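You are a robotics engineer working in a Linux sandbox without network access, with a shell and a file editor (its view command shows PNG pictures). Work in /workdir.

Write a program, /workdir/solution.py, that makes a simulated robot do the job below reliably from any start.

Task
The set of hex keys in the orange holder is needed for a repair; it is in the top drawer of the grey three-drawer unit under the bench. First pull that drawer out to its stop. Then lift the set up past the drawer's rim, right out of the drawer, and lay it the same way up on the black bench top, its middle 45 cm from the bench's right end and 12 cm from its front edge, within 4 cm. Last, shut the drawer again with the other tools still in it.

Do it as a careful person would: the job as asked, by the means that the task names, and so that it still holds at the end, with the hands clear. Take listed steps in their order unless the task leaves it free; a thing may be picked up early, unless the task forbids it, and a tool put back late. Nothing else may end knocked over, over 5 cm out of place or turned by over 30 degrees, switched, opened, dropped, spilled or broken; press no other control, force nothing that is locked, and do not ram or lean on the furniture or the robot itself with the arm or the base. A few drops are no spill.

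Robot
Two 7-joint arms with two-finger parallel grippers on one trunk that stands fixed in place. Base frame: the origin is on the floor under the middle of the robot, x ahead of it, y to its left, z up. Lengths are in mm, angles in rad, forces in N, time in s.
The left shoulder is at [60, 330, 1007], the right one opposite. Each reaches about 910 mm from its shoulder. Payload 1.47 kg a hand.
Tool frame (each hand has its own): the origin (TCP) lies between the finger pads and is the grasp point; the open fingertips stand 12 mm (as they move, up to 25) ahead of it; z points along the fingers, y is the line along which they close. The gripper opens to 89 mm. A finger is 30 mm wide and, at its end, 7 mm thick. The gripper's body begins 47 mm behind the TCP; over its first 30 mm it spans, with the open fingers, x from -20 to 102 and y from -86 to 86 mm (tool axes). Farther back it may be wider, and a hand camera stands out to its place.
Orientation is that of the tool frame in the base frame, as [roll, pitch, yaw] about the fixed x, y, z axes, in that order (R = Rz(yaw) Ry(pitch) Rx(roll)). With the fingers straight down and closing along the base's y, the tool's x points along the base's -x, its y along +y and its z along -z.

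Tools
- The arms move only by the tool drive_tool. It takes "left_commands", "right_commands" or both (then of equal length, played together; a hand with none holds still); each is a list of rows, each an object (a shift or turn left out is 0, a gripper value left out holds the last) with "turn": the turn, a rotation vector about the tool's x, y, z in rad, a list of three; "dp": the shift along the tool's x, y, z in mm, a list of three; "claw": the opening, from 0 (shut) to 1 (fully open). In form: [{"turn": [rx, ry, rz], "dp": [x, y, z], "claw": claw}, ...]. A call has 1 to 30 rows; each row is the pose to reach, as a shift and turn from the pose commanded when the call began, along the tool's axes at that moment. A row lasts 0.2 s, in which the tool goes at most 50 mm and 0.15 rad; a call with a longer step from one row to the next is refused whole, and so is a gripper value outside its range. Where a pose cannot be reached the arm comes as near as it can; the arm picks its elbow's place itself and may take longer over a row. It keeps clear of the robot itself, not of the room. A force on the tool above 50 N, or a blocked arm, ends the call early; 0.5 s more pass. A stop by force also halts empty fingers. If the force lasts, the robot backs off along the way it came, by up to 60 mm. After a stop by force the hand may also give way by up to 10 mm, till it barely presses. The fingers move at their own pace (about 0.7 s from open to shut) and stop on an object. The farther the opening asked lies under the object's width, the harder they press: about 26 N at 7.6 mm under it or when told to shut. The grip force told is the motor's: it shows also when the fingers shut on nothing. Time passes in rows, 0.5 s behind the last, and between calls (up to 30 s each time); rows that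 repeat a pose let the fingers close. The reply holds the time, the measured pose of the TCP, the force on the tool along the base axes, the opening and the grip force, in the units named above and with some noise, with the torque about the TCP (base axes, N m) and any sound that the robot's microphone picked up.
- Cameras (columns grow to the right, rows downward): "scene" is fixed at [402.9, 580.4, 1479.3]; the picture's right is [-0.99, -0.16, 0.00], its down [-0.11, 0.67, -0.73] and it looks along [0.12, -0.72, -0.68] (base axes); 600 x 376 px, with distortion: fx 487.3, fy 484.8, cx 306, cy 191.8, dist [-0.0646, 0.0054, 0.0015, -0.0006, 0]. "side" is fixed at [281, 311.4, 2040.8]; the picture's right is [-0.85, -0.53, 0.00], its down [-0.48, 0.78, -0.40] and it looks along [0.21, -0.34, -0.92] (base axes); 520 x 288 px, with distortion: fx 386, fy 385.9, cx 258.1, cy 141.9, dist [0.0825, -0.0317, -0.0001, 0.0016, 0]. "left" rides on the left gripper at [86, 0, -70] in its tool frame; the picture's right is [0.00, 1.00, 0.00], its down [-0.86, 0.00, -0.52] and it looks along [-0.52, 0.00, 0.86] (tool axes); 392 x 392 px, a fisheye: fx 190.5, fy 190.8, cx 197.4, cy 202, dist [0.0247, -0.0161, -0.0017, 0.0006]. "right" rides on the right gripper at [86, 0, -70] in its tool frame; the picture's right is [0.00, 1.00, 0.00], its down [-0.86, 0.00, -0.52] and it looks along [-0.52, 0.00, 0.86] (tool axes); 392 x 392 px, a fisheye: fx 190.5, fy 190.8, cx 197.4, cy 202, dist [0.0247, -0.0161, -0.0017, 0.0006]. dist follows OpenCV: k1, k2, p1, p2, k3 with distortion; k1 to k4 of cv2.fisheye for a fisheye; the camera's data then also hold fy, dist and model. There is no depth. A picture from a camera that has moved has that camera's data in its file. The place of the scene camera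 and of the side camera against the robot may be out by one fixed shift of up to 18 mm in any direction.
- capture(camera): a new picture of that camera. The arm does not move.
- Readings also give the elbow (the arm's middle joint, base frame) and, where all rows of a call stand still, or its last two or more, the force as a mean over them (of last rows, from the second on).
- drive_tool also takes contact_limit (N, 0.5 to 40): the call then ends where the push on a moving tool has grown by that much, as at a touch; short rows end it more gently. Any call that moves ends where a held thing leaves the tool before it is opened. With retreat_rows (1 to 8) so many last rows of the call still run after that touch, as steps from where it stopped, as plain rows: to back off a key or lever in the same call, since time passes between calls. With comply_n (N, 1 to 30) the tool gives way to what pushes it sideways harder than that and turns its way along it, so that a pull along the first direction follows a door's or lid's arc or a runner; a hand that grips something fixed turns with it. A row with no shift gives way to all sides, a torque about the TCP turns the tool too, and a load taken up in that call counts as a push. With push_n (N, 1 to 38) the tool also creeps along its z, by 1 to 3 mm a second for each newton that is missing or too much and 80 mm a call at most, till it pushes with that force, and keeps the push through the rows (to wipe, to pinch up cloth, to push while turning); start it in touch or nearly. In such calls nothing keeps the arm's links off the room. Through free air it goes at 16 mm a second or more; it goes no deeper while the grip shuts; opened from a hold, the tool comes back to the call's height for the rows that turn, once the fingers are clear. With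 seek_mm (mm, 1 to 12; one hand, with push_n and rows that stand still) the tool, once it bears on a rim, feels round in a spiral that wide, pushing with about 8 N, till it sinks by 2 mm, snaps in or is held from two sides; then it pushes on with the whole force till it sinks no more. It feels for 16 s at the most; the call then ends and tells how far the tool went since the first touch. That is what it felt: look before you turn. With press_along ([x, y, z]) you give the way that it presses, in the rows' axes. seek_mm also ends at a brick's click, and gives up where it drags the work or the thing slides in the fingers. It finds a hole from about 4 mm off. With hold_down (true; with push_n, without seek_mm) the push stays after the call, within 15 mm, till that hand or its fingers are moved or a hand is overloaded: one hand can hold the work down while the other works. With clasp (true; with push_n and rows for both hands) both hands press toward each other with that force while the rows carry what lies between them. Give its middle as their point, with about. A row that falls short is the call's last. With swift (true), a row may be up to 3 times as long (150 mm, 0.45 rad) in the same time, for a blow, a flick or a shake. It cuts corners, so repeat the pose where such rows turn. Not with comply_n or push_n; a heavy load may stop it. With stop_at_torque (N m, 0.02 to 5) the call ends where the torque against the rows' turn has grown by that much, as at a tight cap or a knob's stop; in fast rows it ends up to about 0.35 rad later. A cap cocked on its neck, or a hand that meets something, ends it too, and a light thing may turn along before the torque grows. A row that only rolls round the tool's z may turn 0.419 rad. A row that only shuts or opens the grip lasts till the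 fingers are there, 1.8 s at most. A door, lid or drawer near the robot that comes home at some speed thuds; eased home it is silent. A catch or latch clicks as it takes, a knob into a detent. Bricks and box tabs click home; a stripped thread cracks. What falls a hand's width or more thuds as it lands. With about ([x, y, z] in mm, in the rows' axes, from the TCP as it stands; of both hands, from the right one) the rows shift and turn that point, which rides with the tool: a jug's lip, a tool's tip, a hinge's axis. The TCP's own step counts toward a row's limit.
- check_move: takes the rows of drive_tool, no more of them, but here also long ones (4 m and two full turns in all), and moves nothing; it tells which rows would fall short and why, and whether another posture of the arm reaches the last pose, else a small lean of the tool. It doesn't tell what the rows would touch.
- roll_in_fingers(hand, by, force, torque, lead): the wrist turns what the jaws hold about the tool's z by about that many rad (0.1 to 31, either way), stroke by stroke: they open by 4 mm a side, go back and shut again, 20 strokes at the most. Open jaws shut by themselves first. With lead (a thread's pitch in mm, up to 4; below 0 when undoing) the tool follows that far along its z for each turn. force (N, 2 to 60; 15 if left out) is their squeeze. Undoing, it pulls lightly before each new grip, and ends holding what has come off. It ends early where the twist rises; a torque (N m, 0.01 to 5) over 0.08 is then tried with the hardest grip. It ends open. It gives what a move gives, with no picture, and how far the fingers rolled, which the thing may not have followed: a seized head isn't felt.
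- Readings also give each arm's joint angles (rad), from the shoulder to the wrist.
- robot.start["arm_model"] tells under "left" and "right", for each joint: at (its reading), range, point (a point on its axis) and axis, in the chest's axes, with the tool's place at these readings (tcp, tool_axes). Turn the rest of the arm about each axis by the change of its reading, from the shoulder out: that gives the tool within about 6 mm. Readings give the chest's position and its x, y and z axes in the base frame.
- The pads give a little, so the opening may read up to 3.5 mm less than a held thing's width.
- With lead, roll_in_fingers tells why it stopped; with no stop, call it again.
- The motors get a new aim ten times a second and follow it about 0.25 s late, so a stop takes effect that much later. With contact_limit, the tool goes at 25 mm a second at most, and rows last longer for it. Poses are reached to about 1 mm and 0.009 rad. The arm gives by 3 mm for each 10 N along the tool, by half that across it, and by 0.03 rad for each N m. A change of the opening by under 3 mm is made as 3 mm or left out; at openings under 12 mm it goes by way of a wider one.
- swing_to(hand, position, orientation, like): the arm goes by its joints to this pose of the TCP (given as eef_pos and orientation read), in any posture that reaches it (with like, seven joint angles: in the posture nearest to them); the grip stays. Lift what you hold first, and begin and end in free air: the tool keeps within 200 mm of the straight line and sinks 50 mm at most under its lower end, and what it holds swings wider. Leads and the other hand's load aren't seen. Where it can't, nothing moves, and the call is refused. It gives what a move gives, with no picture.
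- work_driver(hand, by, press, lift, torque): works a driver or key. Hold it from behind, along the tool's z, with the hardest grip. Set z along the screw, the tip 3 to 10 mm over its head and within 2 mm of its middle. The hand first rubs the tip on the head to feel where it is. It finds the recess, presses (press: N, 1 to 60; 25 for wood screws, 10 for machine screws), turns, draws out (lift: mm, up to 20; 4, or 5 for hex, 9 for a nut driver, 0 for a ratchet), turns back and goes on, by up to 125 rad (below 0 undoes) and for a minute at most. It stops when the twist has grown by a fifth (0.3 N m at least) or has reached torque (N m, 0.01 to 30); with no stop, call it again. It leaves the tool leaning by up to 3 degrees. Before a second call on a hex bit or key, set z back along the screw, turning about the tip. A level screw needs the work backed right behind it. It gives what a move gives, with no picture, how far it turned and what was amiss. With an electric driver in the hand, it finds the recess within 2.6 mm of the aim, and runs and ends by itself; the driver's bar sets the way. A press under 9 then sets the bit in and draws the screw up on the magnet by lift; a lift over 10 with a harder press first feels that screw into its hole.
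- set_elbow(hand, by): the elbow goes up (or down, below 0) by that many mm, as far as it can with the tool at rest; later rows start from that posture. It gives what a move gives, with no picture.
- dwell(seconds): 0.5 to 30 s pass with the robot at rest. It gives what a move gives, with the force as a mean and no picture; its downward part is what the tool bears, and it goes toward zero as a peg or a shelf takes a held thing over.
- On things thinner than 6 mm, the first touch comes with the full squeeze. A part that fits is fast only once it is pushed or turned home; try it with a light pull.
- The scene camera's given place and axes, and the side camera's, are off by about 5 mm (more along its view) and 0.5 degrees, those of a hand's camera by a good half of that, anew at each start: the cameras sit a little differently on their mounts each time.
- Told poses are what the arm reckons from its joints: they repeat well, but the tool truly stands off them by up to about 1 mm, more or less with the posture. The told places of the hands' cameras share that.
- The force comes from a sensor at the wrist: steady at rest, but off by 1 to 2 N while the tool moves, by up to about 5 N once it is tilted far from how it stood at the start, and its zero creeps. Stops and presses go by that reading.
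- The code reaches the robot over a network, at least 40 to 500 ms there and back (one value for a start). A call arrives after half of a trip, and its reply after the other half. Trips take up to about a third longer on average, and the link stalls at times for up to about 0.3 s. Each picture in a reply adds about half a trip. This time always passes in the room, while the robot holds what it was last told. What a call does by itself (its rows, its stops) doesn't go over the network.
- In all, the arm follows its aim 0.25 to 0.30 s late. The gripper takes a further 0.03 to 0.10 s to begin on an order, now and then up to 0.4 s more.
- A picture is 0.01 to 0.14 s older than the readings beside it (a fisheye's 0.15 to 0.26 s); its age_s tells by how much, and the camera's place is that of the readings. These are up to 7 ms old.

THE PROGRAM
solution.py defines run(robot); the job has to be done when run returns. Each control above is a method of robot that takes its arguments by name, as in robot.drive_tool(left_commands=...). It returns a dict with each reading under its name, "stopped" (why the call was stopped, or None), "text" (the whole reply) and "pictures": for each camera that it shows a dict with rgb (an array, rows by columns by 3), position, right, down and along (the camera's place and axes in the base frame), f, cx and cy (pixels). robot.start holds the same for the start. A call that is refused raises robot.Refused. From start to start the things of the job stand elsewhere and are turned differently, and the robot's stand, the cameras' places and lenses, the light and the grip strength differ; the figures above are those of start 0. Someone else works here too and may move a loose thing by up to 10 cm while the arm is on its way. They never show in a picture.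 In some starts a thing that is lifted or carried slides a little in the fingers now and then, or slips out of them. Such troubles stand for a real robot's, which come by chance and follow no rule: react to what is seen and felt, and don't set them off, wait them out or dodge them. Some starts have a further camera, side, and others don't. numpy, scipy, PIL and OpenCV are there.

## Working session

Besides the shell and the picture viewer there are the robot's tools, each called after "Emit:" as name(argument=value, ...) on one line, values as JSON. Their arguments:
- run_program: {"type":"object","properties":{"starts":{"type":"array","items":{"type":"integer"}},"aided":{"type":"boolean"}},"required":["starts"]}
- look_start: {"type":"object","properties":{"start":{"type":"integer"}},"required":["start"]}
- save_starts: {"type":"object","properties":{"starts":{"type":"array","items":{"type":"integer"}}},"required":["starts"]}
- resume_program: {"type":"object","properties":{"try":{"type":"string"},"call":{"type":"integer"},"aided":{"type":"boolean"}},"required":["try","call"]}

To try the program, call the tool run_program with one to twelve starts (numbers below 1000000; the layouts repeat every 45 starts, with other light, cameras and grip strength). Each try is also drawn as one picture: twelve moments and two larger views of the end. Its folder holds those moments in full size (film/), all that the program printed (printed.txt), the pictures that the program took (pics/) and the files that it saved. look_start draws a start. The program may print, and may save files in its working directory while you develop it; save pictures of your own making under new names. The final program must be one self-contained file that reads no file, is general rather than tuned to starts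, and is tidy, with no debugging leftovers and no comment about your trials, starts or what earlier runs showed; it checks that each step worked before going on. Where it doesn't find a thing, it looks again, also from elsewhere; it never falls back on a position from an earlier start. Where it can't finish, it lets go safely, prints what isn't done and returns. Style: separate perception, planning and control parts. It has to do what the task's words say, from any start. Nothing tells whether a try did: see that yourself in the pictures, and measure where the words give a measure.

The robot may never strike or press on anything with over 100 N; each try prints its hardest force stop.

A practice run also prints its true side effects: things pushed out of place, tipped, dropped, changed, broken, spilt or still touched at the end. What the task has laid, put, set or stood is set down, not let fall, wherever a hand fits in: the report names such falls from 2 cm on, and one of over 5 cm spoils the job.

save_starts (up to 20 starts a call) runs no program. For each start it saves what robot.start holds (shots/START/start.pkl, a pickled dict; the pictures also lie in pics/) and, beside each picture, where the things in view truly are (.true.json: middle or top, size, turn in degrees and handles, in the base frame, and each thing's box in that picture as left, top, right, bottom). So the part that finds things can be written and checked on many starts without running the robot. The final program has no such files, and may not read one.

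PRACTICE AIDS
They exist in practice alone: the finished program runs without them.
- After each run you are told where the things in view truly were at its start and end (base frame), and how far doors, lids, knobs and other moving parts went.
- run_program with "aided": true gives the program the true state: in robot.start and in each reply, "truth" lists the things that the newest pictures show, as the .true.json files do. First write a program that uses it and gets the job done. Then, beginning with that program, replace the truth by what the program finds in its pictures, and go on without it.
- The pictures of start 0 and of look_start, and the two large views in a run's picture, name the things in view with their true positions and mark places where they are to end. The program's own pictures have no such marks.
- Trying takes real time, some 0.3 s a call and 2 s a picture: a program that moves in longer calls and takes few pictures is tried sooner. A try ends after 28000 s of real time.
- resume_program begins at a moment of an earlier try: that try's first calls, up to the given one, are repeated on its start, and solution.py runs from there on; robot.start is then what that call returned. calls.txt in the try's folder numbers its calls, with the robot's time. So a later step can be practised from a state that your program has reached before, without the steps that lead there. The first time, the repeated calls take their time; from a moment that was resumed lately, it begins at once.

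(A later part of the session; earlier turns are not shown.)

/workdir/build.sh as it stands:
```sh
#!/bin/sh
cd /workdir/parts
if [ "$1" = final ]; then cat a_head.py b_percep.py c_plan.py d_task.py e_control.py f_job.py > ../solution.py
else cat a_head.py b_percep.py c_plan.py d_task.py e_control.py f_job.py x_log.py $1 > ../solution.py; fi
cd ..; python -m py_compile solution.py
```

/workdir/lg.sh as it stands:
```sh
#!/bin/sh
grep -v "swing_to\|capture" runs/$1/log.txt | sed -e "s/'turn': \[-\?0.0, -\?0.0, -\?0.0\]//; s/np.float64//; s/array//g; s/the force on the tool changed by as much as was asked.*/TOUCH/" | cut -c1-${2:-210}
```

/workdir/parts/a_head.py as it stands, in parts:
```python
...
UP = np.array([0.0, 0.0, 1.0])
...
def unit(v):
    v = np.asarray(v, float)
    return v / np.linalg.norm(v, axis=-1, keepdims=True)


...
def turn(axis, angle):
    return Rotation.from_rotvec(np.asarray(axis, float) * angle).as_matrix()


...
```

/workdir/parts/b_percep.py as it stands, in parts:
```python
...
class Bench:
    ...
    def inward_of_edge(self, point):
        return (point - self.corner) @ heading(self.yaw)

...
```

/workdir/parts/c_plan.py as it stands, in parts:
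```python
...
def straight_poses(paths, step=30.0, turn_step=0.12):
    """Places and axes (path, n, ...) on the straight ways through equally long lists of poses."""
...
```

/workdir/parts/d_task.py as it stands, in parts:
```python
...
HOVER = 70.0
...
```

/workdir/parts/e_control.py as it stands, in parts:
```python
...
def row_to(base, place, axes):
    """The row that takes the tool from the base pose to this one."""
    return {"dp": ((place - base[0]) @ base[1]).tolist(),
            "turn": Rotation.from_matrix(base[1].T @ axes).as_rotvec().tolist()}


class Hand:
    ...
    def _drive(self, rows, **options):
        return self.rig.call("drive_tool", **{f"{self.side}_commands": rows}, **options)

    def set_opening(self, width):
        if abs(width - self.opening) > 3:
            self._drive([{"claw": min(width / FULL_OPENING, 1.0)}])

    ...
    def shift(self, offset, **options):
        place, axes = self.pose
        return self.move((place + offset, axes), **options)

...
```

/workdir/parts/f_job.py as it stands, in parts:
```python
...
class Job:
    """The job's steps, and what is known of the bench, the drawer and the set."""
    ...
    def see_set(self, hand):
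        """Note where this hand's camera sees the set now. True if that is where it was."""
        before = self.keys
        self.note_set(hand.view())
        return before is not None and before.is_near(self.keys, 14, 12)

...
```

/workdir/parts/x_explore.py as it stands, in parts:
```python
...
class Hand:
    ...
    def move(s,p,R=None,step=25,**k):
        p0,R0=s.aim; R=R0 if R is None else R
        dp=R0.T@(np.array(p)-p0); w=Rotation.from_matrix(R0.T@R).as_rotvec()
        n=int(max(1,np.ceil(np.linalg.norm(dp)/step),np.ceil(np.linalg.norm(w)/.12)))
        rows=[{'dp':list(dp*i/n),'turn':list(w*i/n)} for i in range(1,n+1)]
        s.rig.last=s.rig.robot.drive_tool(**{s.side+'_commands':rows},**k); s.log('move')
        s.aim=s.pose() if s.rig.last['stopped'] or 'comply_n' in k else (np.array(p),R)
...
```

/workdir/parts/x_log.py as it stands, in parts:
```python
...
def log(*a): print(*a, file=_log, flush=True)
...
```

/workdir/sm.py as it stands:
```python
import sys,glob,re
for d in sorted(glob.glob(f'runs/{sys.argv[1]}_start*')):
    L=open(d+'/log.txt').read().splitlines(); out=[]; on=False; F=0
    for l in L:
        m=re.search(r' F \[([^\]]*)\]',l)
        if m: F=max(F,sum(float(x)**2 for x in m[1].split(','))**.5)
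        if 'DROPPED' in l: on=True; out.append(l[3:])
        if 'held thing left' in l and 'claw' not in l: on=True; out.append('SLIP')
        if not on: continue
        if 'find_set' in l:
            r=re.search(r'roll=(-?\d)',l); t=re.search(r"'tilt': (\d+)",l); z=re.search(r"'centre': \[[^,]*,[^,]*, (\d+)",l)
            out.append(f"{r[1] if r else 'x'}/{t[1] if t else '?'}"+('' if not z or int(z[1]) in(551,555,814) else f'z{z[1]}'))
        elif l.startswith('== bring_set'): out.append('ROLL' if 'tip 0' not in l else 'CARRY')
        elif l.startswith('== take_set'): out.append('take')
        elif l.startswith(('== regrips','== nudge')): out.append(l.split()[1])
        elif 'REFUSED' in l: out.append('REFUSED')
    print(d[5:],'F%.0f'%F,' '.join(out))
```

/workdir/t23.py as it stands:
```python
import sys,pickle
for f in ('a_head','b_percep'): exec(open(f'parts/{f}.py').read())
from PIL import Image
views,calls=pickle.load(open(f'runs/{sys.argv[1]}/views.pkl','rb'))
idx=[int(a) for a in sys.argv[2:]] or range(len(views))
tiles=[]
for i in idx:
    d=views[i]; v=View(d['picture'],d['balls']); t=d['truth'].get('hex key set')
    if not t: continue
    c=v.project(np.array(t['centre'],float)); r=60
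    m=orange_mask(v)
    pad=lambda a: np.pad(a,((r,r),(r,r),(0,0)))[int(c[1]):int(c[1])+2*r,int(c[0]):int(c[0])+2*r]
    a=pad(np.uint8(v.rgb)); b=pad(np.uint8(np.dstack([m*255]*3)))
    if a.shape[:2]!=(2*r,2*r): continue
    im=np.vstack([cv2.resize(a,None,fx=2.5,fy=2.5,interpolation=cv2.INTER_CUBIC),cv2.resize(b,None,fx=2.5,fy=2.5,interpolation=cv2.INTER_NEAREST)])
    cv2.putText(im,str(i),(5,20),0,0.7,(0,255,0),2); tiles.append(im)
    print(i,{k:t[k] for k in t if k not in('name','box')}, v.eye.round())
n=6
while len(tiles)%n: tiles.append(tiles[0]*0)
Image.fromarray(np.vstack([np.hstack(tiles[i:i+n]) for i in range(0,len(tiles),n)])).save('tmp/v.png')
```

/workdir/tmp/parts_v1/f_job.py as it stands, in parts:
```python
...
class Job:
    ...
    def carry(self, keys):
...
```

View /workdir/tmp/v.png

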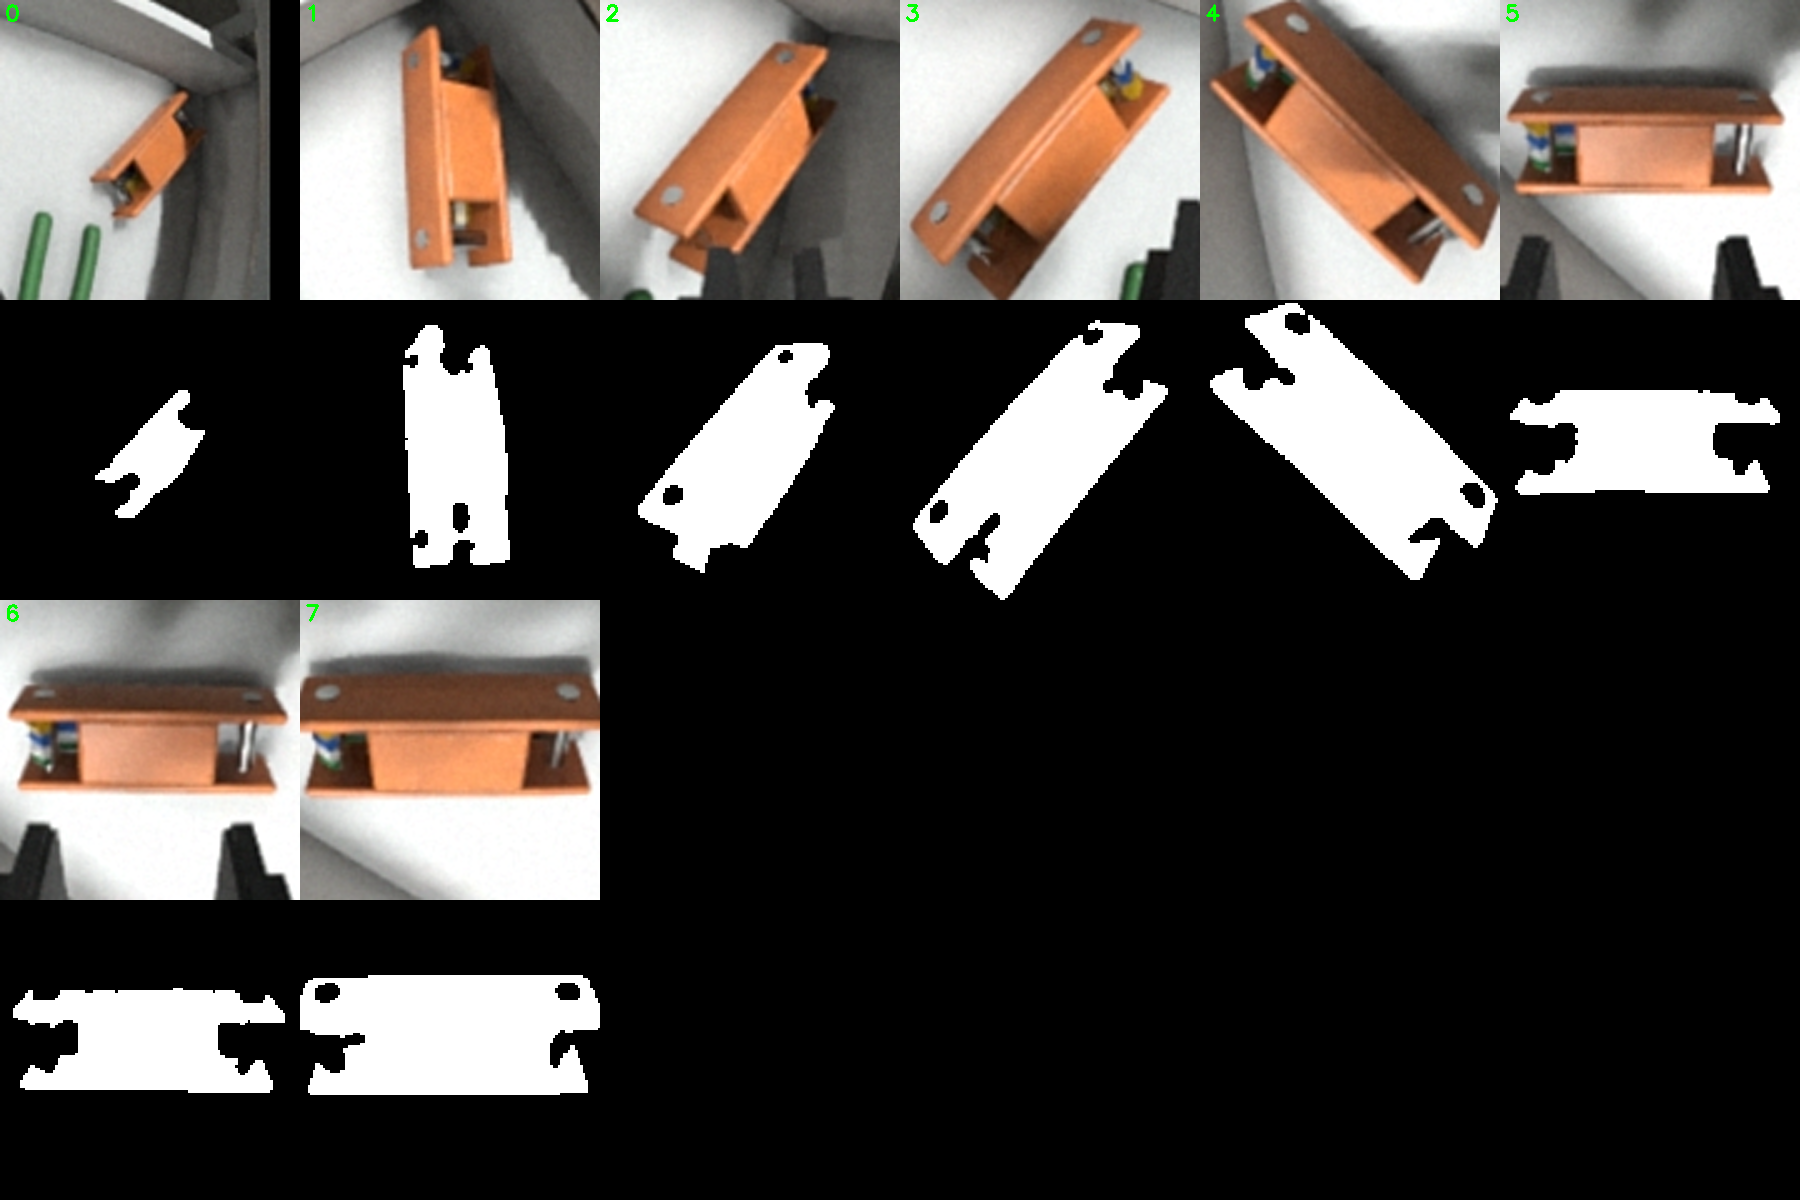

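```bash
cd /workdir && cat > parts/x_drop.py <<'E'

_b0 = Job.bring_set; _state = {'drops': 0}
def _bring(s, hand, carry):
    if carry.site[2] < 700 or _state['drops'] >= 1: return _b0(s, hand, carry)
    _state['drops'] += 1
    rng = np.random.default_rng(int(abs(s.bench.corner.sum()) * 1000))
    s.keys, s.handled = None, True
    P, R = straight_poses([carry.poses[2:6]], 12.0, 0.05); P, R = P[0], R[0]
    x = np.array([s.bench.inward_of_edge(p) for p in P]); want = rng.uniform(-110, 5)
    i = max(int(np.argmin(np.abs(x - want))), 8); angle = rng.choice([-1, 1]) * rng.uniform(0.0, 0.4)
    def rolled(k):
        forward = unit(np.cross(R[k][:, 1], UP)); return P[k], turn(forward, angle) @ R[k]
    if hand.move(carry.poses[2]) and hand.move(*[(P[k], R[k]) for k in range(2, i - 4, 3)], (P[i - 4], R[i - 4])) and hand.move(rolled(i - 4)):
        base = hand.pose
        hand._drive([dict(row_to(base, *rolled(k)), claw=0.6) for k in (i - 2, i, i + 2)])
        log('== DROPPED at', round(x[i]), 'angle', round(np.degrees(angle)))
        hand.move((P[i + 2], R[i + 2]))
    hand.set_opening(54); hand.shift(HOVER * UP); s.see_set(hand)
Job.bring_set = _bring
E
./build.sh x_drop.py
```

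```text
(no output)
```

Emit:
run_program(starts=[45,47,50,54,56,58,61,63], aided=true)

```text
start 45: the program ran to its end; ended at 266 s after 144 calls; force stops 0; side effects: none; picture: runs/023_start45/film.png
truly, at the start (base frame, mm): top drawer unit drawer middle [981.0, -70.0, 554.0], slid to 0.0 (shut 0.0, open 455.0); right bench end top [870.0, -200.0, 800.0], turned -90.0 degrees
truly, at the end (base frame, mm): top drawer unit drawer middle [981.0, -70.0, 554.0], slid to -0.0 (shut 0.0, open 455.0); hex key set middle [844.0, -2.0, 814.0], turned -155.0 degrees; right bench end top [870.0, -200.0, 800.0], turned -90.0 degrees
truly, parts that move: top drawer unit drawer slides from 0 (shut) to 455 (open) mm: 0 at the start, 0 to 455 on the way, -0 at the end; kitchen scale tare button slides from 0 (shut) to 2 (open) mm: -0 at the start, -0 to -0 on the way, -0 at the end; charge button slides from 0 (shut) to 2 (open) mm: -0 at the start, -0 to -0 on the way, -0 at the end; middle drawer unit drawer slides from 0 (shut) to 455 (open) mm: 0 at the start, 0 to 0 on the way, 0 at the end; cooling fan rotor turns from 0 (shut) to 360 (open) degrees: -0 at the start, -0 to -0 on the way, -0 at the end; right charger contact slides from 0 (shut) to 3 (open) mm: -0 at the start, -0 to -0 on the way, -0 at the end; left charger contact slides from 0 (shut) to 3 (open) mm: -0 at the start, -0 to -0 on the way, -0 at the end
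Done: the set lies on the bench and the drawer is shut.
sb gtd gtd ls ts bs ls ts bs gtd gtd lad ls

start 47: the program ran to its end; ended at 294 s after 151 calls; force stops 0; side effects: none; picture: runs/023_start47/film.png
truly, at the start (base frame, mm): top drawer unit drawer middle [981.0, -120.0, 554.0], slid to 0.0 (shut 0.0, open 455.0); right bench end top [870.0, -250.0, 800.0], turned -90.0 degrees; repair ticket middle [820.0, -330.0, 800.0], turned -85.0 degrees
truly, at the end (base frame, mm): top drawer unit drawer middle [981.0, -120.0, 554.0], slid to 0.0 (shut 0.0, open 455.0); hex key set middle [832.0, -49.0, 814.0], turned -155.0 degrees; right bench end top [870.0, -250.0, 800.0], turned -90.0 degrees
truly, parts that move: top drawer unit drawer slides from 0 (shut) to 455 (open) mm: 0 at the start, 0 to 455 on the way, 0 at the end; kitchen scale tare button slides from 0 (shut) to 2 (open) mm: -0 at the start, -0 to -0 on the way, -0 at the end; charge button slides from 0 (shut) to 2 (open) mm: -0 at the start, -0 to -0 on the way, -0 at the end; middle drawer unit drawer slides from 0 (shut) to 455 (open) mm: 0 at the start, 0 to 0 on the way, 0 at the end; cooling fan rotor turns from 0 (shut) to 360 (open) degrees: -0 at the start, -0 to -0 on the way, -0 at the end; battery test button slides from 0 (shut) to 2 (open) mm: -0 at the start, -0 to -0 on the way, -0 at the end
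Done: the set lies on the bench and the drawer is shut.
sb gtd gtd ls ts bs ts bs ts bs gtd gtd lad ls

start 50: the program ran to its end; ended at 643 s after 427 calls; force stops 0; side effects: hex key set was dropped, not set down; hex key set was let fall 28 cm into its place; picture: runs/023_start50/film.png
truly, at the start (base frame, mm): top drawer unit drawer middle [931.0, -120.0, 554.0], slid to 0.0 (shut 0.0, open 455.0); right bench end top [820.0, -250.0, 800.0], turned -90.0 degrees
truly, at the end (base frame, mm): top drawer unit drawer middle [476.0, -120.0, 554.0], slid to 455.0 (shut 0.0, open 455.0); hex key set middle [603.0, -73.0, 559.0], turned 79.0 degrees; right bench end top [820.0, -250.0, 800.0], turned -90.0 degrees
truly, parts that move: top drawer unit drawer slides from 0 (shut) to 455 (open) mm: 0 at the start, 0 to 455 on the way, 455 at the end; kitchen scale tare button slides from 0 (shut) to 2 (open) mm: -0 at the start, -0 to -0 on the way, -0 at the end; charge button slides from 0 (shut) to 2 (open) mm: -0 at the start, -0 to -0 on the way, -0 at the end; cooling fan rotor turns from 0 (shut) to 360 (open) degrees: -0 at the start, -0 to -0 on the way, -0 at the end; middle drawer unit drawer slides from 0 (shut) to 455 (open) mm: 0 at the start, 0 to 0 on the way, 0 at the end; right charger contact slides from 0 (shut) to 3 (open) mm: -0 at the start, -0 to -0 on the way, -0 at the end; left charger contact slides from 0 (shut) to 3 (open) mm: -0 at the start, -0 to -0 on the way, -0 at the end
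Stopped: no arm gets the set to its place. Not done: laying the set on the bench, shutting the drawer, making sure of how the set lies, getting the hands clear.
sb gtd gtd ls ts bs ls ts ls ts ls ls ts ls ts ls ts ls ts ls ts ls ls ts ls ls ts ls ts ls ts ls ts ls ts ls ts ls ts ls ts ls ts ls ts ls ts ls ts ls ts ls r ts ls ts

start 54: the program ran to its end; ended at 230 s after 122 calls; force stops 0; side effects: none; picture: runs/023_start54/film.png
truly, at the start (base frame, mm): top drawer unit drawer middle [884.0, 220.0, 554.0], slid to 0.0 (shut 0.0, open 455.0); right bench end top [898.0, 50.0, 800.0], turned -45.0 degrees; grey and purple screwdriver middle [586.0, 750.0, 814.0], turned 142.0 degrees; trackball base middle [484.0, 809.0, 814.0], turned -45.0 degrees; red trackball ball middle [671.0, 693.0, 824.0], turned -45.0 degrees; battery tester middle [636.0, 566.0, 816.0], turned -45.0 degrees; trackball top shell middle [557.0, 876.0, 820.0], turned -45.0 degrees; small white dish middle [671.0, 693.0, 810.0], turned -45.0 degrees; green grid mat middle [460.0, 884.0, 801.0], turned -45.0 degrees; scroll wheel middle [518.0, 898.0, 821.0], turned to 0.0 degrees (shut 0.0, open 360.0); black extension bar middle [437.0, 944.0, 814.0], turned 45.0 degrees; steel screw dish middle [742.0, 623.0, 809.0], turned -45.0 degrees; cooling fan lead middle [795.0, 610.0, 860.0]; light blue bit case middle [473.0, 981.0, 811.0], turned -45.0 degrees; white box of mouse feet middle [684.0, 894.0, 806.0], turned -45.0 degrees; cooling fan plug middle [855.0, 665.0, 950.0], turned -45.0 degrees
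truly, at the end (base frame, mm): top drawer unit drawer middle [884.0, 220.0, 554.0], slid to -0.0 (shut 0.0, open 455.0); hex key set middle [738.0, 176.0, 814.0], turned 20.0 degrees; right bench end top [898.0, 50.0, 800.0], turned -45.0 degrees
truly, parts that move: top drawer unit drawer slides from 0 (shut) to 455 (open) mm: 0 at the start, 0 to 455 on the way, -0 at the end; scroll wheel turns from 0 (shut) to 360 (open) degrees: 0 at the start, 0 to 0 on the way, 0 at the end; kitchen scale tare button slides from 0 (shut) to 2 (open) mm: -0 at the start, -0 to -0 on the way, -0 at the end; middle drawer unit drawer slides from 0 (shut) to 455 (open) mm: 0 at the start, 0 to 0 on the way, 0 at the end; charge button slides from 0 (shut) to 2 (open) mm: -0 at the start, -0 to -0 on the way, -0 at the end; cooling fan rotor turns from 0 (shut) to 360 (open) degrees: -0 at the start, -0 to -0 on the way, -0 at the end; battery test button slides from 0 (shut) to 2 (open) mm: -0 at the start, -0 to -0 on the way, -0 at the end
Done: the set lies on the bench and the drawer is shut.
sb gtd ls ts bs ls ts bs gtd lad ls

start 56: the program ran to its end; ended at 446 s after 241 calls; force stops 0; side effects: none; picture: runs/023_start56/film.png
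truly, at the start (base frame, mm): top drawer unit drawer middle [814.0, 291.0, 554.0], slid to 0.0 (shut 0.0, open 455.0); right bench end top [827.0, 121.0, 800.0], turned -45.0 degrees; battery test button middle [539.0, 610.0, 819.0], slid to -0.0 (shut 0.0, open 2.0); cooling fan rotor middle [672.0, 545.0, 810.0], turned to -0.0 degrees (shut 0.0, open 360.0); small cooling fan middle [672.0, 545.0, 809.0], turned -45.0 degrees; rechargeable battery middle [824.0, 330.0, 811.0], turned -45.0 degrees; battery charger middle [778.0, 453.0, 819.0], turned -45.0 degrees; rechargeable battery middle [840.0, 345.0, 811.0], turned -45.0 degrees; battery tester middle [565.0, 637.0, 816.0], turned -45.0 degrees
truly, at the end (base frame, mm): top drawer unit drawer middle [814.0, 291.0, 554.0], slid to 0.0 (shut 0.0, open 455.0); hex key set middle [670.0, 242.0, 814.0], turned 150.0 degrees; right bench end top [827.0, 121.0, 800.0], turned -45.0 degrees; battery test button middle [539.0, 610.0, 819.0], slid to -0.0 (shut 0.0, open 2.0); battery tester middle [565.0, 637.0, 816.0], turned -45.0 degrees
truly, parts that move: top drawer unit drawer slides from 0 (shut) to 455 (open) mm: 0 at the start, 0 to 455 on the way, 0 at the end; battery test button slides from 0 (shut) to 2 (open) mm: -0 at the start, -0 to -0 on the way, -0 at the end; cooling fan rotor turns from 0 (shut) to 360 (open) degrees: -0 at the start, -0 to -0 on the way, -0 at the end; kitchen scale tare button slides from 0 (shut) to 2 (open) mm: -0 at the start, -0 to -0 on the way, -0 at the end; middle drawer unit drawer slides from 0 (shut) to 455 (open) mm: 0 at the start, 0 to 0 on the way, 0 at the end; charge button slides from 0 (shut) to 2 (open) mm: -0 at the start, -0 to -0 on the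 way, -0 at the end; right charger contact slides from 0 (shut) to 3 (open) mm: -0 at the start, -0 to -0 on the way, -0 at the end; ultrasonic start button slides from 0 (shut) to 2 (open) mm: -0 at the start, -0 to -0 on the way, -0 at the end
Done: the set lies on the bench and the drawer is shut.
sb gtd gtd ls ts bs ls ls ts bs ls ts bs ls ts bs ts bs gtd gtd lad ls

start 58: the program ran to its end; ended at 294 s after 161 calls; force stops 0; side effects: none; picture: runs/023_start58/film.png
truly, at the start (base frame, mm): top drawer unit drawer middle [931.0, -120.0, 554.0], slid to 0.0 (shut 0.0, open 455.0); right bench end top [820.0, -250.0, 800.0], turned -90.0 degrees; repair ticket middle [770.0, -330.0, 800.0], turned -85.0 degrees; rubber stamp middle [880.0, -420.0, 839.0], turned -90.0 degrees
truly, at the end (base frame, mm): top drawer unit drawer middle [931.0, -120.0, 554.0], slid to 0.0 (shut 0.0, open 455.0); hex key set middle [792.0, -53.0, 814.0], turned -155.0 degrees; right bench end top [820.0, -250.0, 800.0], turned -90.0 degrees
truly, parts that move: top drawer unit drawer slides from 0 (shut) to 455 (open) mm: 0 at the start, 0 to 455 on the way, 0 at the end; kitchen scale tare button slides from 0 (shut) to 2 (open) mm: -0 at the start, -0 to -0 on the way, -0 at the end; charge button slides from 0 (shut) to 2 (open) mm: -0 at the start, -0 to -0 on the way, -0 at the end; cooling fan rotor turns from 0 (shut) to 360 (open) degrees: -0 at the start, -0 to -0 on the way, -0 at the end; middle drawer unit drawer slides from 0 (shut) to 455 (open) mm: 0 at the start, 0 to 0 on the way, 0 at the end; right charger contact slides from 0 (shut) to 3 (open) mm: -0 at the start, -0 to -0 on the way, -0 at the end; left charger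 contact slides from 0 (shut) to 3 (open) mm: -0 at the start, -0 to -0 on the way, -0 at the end; battery test button slides from 0 (shut) to 2 (open) mm: -0 at the start, -0 to -0 on the way, -0 at the end
Done: the set lies on the bench and the drawer is shut.
sb gtd gtd ls ts bs ls ts bs ts bs gtd gtd lad ls

start 61: the program ran to its end; ended at 273 s after 162 calls; force stops 0; side effects: none; picture: runs/023_start61/film.png
truly, at the start (base frame, mm): top drawer unit drawer middle [981.0, -20.0, 554.0], slid to 0.0 (shut 0.0, open 455.0); right bench end top [870.0, -150.0, 800.0], turned -90.0 degrees
truly, at the end (base frame, mm): top drawer unit drawer middle [981.0, -20.0, 554.0], slid to 0.0 (shut 0.0, open 455.0); hex key set middle [839.0, 51.0, 814.0], turned 155.0 degrees; right bench end top [870.0, -150.0, 800.0], turned -90.0 degrees
truly, parts that move: top drawer unit drawer slides from 0 (shut) to 455 (open) mm: 0 at the start, 0 to 455 on the way, 0 at the end; kitchen scale tare button slides from 0 (shut) to 2 (open) mm: -0 at the start, -0 to -0 on the way, -0 at the end; charge button slides from 0 (shut) to 2 (open) mm: -0 at the start, -0 to -0 on the way, -0 at the end; middle drawer unit drawer slides from 0 (shut) to 455 (open) mm: 0 at the start, 0 to 0 on the way, 0 at the end; ultrasonic start button slides from 0 (shut) to 2 (open) mm: -0 at the start, -0 to -0 on the way, -0 at the end; right charger contact slides from 0 (shut) to 3 (open) mm: -0 at the start, -0 to -0 on the way, -0 at the end; left charger contact slides from 0 (shut) to 3 (open) mm: -0 at the start, -0 to -0 on the way, -0 at the end; cooling fan rotor turns from 0 (shut) to 360 (open) degrees: -0 at the start, -0 to -0 on the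 way, -0 at the end
Done: the set lies on the bench and the drawer is shut.
sb gtd gtd ls ts bs ls ts bs ts bs gtd gtd lad ls

start 63: the program ran to its end; ended at 258 s after 148 calls; force stops 0; side effects: none; picture: runs/023_start63/film.png
truly, at the start (base frame, mm): top drawer unit drawer middle [981.0, -70.0, 554.0], slid to 0.0 (shut 0.0, open 455.0); right bench end top [870.0, -200.0, 800.0], turned -90.0 degrees
truly, at the end (base frame, mm): top drawer unit drawer middle [981.0, -70.0, 554.0], slid to 0.0 (shut 0.0, open 455.0); hex key set middle [846.0, 1.0, 814.0], turned 50.0 degrees; right bench end top [870.0, -200.0, 800.0], turned -90.0 degrees
truly, parts that move: top drawer unit drawer slides from 0 (shut) to 455 (open) mm: 0 at the start, 0 to 455 on the way, 0 at the end; kitchen scale tare button slides from 0 (shut) to 2 (open) mm: -0 at the start, -0 to -0 on the way, -0 at the end; charge button slides from 0 (shut) to 2 (open) mm: -0 at the start, -0 to -0 on the way, -0 at the end; middle drawer unit drawer slides from 0 (shut) to 455 (open) mm: 0 at the start, 0 to 0 on the way, 0 at the end; cooling fan rotor turns from 0 (shut) to 360 (open) degrees: -0 at the start, -0 to -0 on the way, -0 at the end; battery test button slides from 0 (shut) to 2 (open) mm: -0 at the start, -0 to -0 on the way, -0 at the end
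Done: the set lies on the bench and the drawer is shut.
sb gtd gtd ls ts bs ls ts bs gtd gtd lad ls
```

```bash
cd /workdir && python sm.py 023 | cut -c1-420; ./lg.sh 023_start50 200 | sed -n '/DROPPED/,$p' | grep -v check_move | head -36; python t23.py 023_start50 9 10 11 12 13 14 15 16 17 18 19 20 | head -3
```

```text
023_start45 F7 DROPPED at -46 angle 3 x/0 0/0 take 0/0 0/0 CARRY 0/0 0/0
023_start47 F9 SLIP 0/0 take 0/0 0/0 CARRY SLIP 0/0 take 0/0 0/0 CARRY 0/0 0/0
023_start50 F5 DROPPED at -88 angle -22 1/132z560 1/132z560 take 1/132z560 x/142z559 2/142z559 1/142z559 take x/142z559 1/142z559 1/142z559 take 2/142z559 1/142z559 take 2/142z559 1/142z559 take 2/142z559 1/142z559 take 2/142z559 1/142z559 take x/142z559 1/142z559 1/142z559 take x/142z559 1/142z559 1/142z559 take 2/142z559 1/142z559 take 2/142z559 1/142z559 take 2/142z559 1/142z559 take 2/142z559 1/142z559 take 2/142
023_start54 F6 DROPPED at -61 angle -7 x/0 0/0 take 0/0 0/0 CARRY 0/0 0/0
023_start56 F10 DROPPED at -18 angle 3 x/171z559 x/171z559 2/171z559 2/171z559 take 2/171z559 2/171z559 ROLL 2/180 2/180 take 2/180 2/180 ROLL 1/90 1/90 take 1/90 1/90 ROLL 0/0 take 0/0 0/0 CARRY 0/0 0/0
023_start58 F8 SLIP x/0 0/0 take 0/0 0/0 CARRY SLIP 0/0 take 0/0 0/0 CARRY 0/0 0/0
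023_start61 F8 DROPPED at -112 angle -17 1/90 -1/90 take 1/90 1/90 ROLL 0/0 take 0/0 0/0 CARRY 0/0 0/0
023_start63 F5 SLIP x/0 x/0 x/0 0/0 take 0/0 0/0 CARRY 0/0 0/0
== DROPPED at -88 angle -22
68 118.3 drive_tool right 4 {'dp': [-0.07, 0.09, -0.4], 'turn': [-0.31, 0.0, -0.22]}  p [609.9, -57.2, 867.5] F [-0.7, -0.5, -1.2] T [0.16, -0.09, 0.02] o 53.5 0.2  
69 119.5 drive_tool right 3 {'dp': [40.27, 0.03, -57.25], }  p [609.2, -57.9, 937.8] F [-0.7, -0.5, -1.2] T [0.17, -0.07, 0.01] o 53.5 0.1  
  >> find_set [9] KeySet(foot=([603.9, -72.3, 540.2]), yaw=(1.3792934528844953), roll=1) {'centre': [603.0, -73.0, 560.0], 'yaw': 79.0, 'tilt': 132}
== locate_set out 455.5
75 125.9 drive_tool right 1 {'claw': 1.0}  p [587.1, -79.6, 631.7] F [-0.1, -0.2, 0.2] T [0.01, 0.0, 0.03] o 88.3 0.1  
  >> find_set [10] KeySet(foot=([597.2, -71.5, 540.2]), yaw=(1.380622345110322), roll=1) {'centre': [603.0, -73.0, 560.0], 'yaw': 79.0, 'tilt': 132}
78 133.5 drive_tool right 1 {'claw': 0.52}  p [587.1, -79.6, 631.6] F [-0.1, -0.5, 0.1] T [0.06, 0.0, 0.04] o 46.3 0.1  
== take_set tilt 20 along 22 tip -1 swivel -139 cost 2.1 site [ 393.6 -168.9  540.2] out 455.5
  >> find_set [11] KeySet(foot=([604.4, -71.4, 540.2]), yaw=(1.3774106326346436), roll=1) {'centre': [603.0, -73.0, 560.0], 'yaw': 79.0, 'tilt': 132}
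84 138.4 drive_tool right 1 {'dp': [0.86, 7.18, 0.81], }  p [607.5, -54.4, 654.6] F [-0.5, -0.3, -0.5] T [0.08, -0.04, 0.02] o 46.3 0.1  
85 141.7 drive_tool right 3 {'dp': [-23.23, -0.03, 64.97], } 5 p [608.1, -54.2, 586.2] F [-0.5, -0.2, -0.4] T [0.07, -0.05, 0.02] o 46.3 0.1  
  >> find_set [12] None {'centre': [603.0, -73.0, 559.0], 'yaw': 79.0, 'tilt': 142}
88 144.3 drive_tool right 3 {'dp': [24.04, -0.03, -65.0], 'turn': [0.0, -0.01, 0.0]}  p [607.4, -53.6, 655.4] F [-0.4, -0.4, -0.3] T [0.08, -0.02, 0.01] o 46.3 0.1  
  >> find_set [13] KeySet(foot=([605. , -73.8, 540.2]), yaw=(1.3857116808452397), roll=2) {'centre': [603.0, -73.0, 559.0], 'yaw': 79.0, 'tilt': 142}
== locate_set out 455.5
92 148.7 drive_tool right 1 {'claw': 1.0}  p [588.8, -81.8, 627.5] F [-0.1, -0.6, -0.2] T [0.09, -0.01, 0.04] o 88.8 0.2  
  >> find_set [14] KeySet(foot=([595.6, -71.8, 540.2]), yaw=(1.3729435773967982), roll=1) {'centre': [603.0, -73.0, 559.0], 'yaw': 79.0, 'tilt': 142}
95 156.4 drive_tool right 1 {'claw': 0.52}  p [588.8, -81.7, 627.6] F [-0.1, -0.4, -0.1] T [0.05, -0.02, 0.03] o 45.6 0.1  
== take_set tilt 0 along 22 tip -1 swivel -79 cost 1.6 site [ 393.6 -168.9  540.2] out 455.5
  >> find_set [15] None {'centre': [603.0, -73.0, 559.0], 'yaw': 79.0, 'tilt': 142}
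== locate_set out 455.5
104 167.3 drive_tool right 1 {'claw': 1.0}  p [464.9, -155.4, 738.2] F [-0.8, 0.3, -0.7] T [0.04, -0.02, -0.02] o 88.8 0.2  
  >> find_set [16] KeySet(foot=([605.7, -71.3, 540.2]), yaw=(1.4244959268407607), roll=1) {'centre': [603.0, -73.0, 559.0], 'yaw': 79.0, 'tilt': 142}
== locate_set out 455.5
  >> find_set [17] KeySet(foot=([595.5, -71.6, 540.2]), yaw=(1.3678067711810338), roll=1) {'centre': [603.0, -73.0, 559.0], 'yaw': 79.0, 'tilt': 142}
110 178.2 drive_tool right 1 {'claw': 0.52}  p [589.0, -80.9, 631.1] F [-0.3, -0.3, -0.1] T [0.04, -0.04, 0.03] o 45.6 0.0  
== take_set tilt 0 along 0 tip -1 swivel -108 cost 2.2 site [ 393.6 -168.9  540.2] out 455.5
  >> find_set [18] KeySet(foot=([605.9, -73.3, 540.2]), yaw=(1.3900175712155942), roll=2) {'centre': [603.0, -73.0, 559.0], 'yaw': 79.0, 'tilt': 142}
== locate_set out 455.5
124 192.4 drive_tool right 1 {'claw': 1.0}  p [589.0, -82.1, 627.4] F [-0.3, -0.4, 0.1] T [0.05, -0.02, 0.03] o 88.3 0.0  
  >> find_set [19] KeySet(foot=([595.5, -71.6, 540.2]), yaw=(1.3697741073249885), roll=1) {'centre': [603.0, -73.0, 559.0], 'yaw': 79.0, 'tilt': 142}
127 199.8 drive_tool right 1 {'claw': 0.52}  p [589.0, -82.1, 627.4] F [-0.3, -0.5, 0.0] T [0.06, -0.03, 0.04] o 46.1 0.1  
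== take_set tilt 20 along 22 tip -1 swivel -109 cost 2.6 site [ 393.6 -168.9  540.2] out 455.5
  >> find_set [20] KeySet(foot=([605.5, -73.7, 540.2]), yaw=(1.3844887314813041), roll=2) {'centre': [603.0, -73.0, 559.0], 'yaw': 79.0, 'tilt': 142}
== locate_set out 455.5
9 {'centre': [603.0, -73.0, 560.0], 'size': [105.0, 36.0, 28.0], 'yaw': 79.0, 'tilt': 132, 'foot_top_z': [537.0, 583.0]} [ 621.  -30. 1045.]
10 {'centre': [603.0, -73.0, 560.0], 'size': [105.0, 36.0, 28.0], 'yaw': 79.0, 'tilt': 132, 'foot_top_z': [537.0, 583.0]} [498. -52. 689.]
11 {'centre': [603.0, -73.0, 560.0], 'size': [105.0, 36.0, 28.0], 'yaw': 79.0, 'tilt': 132, 'foot_top_z': [537.0, 583.0]} [613.   1. 751.]
```

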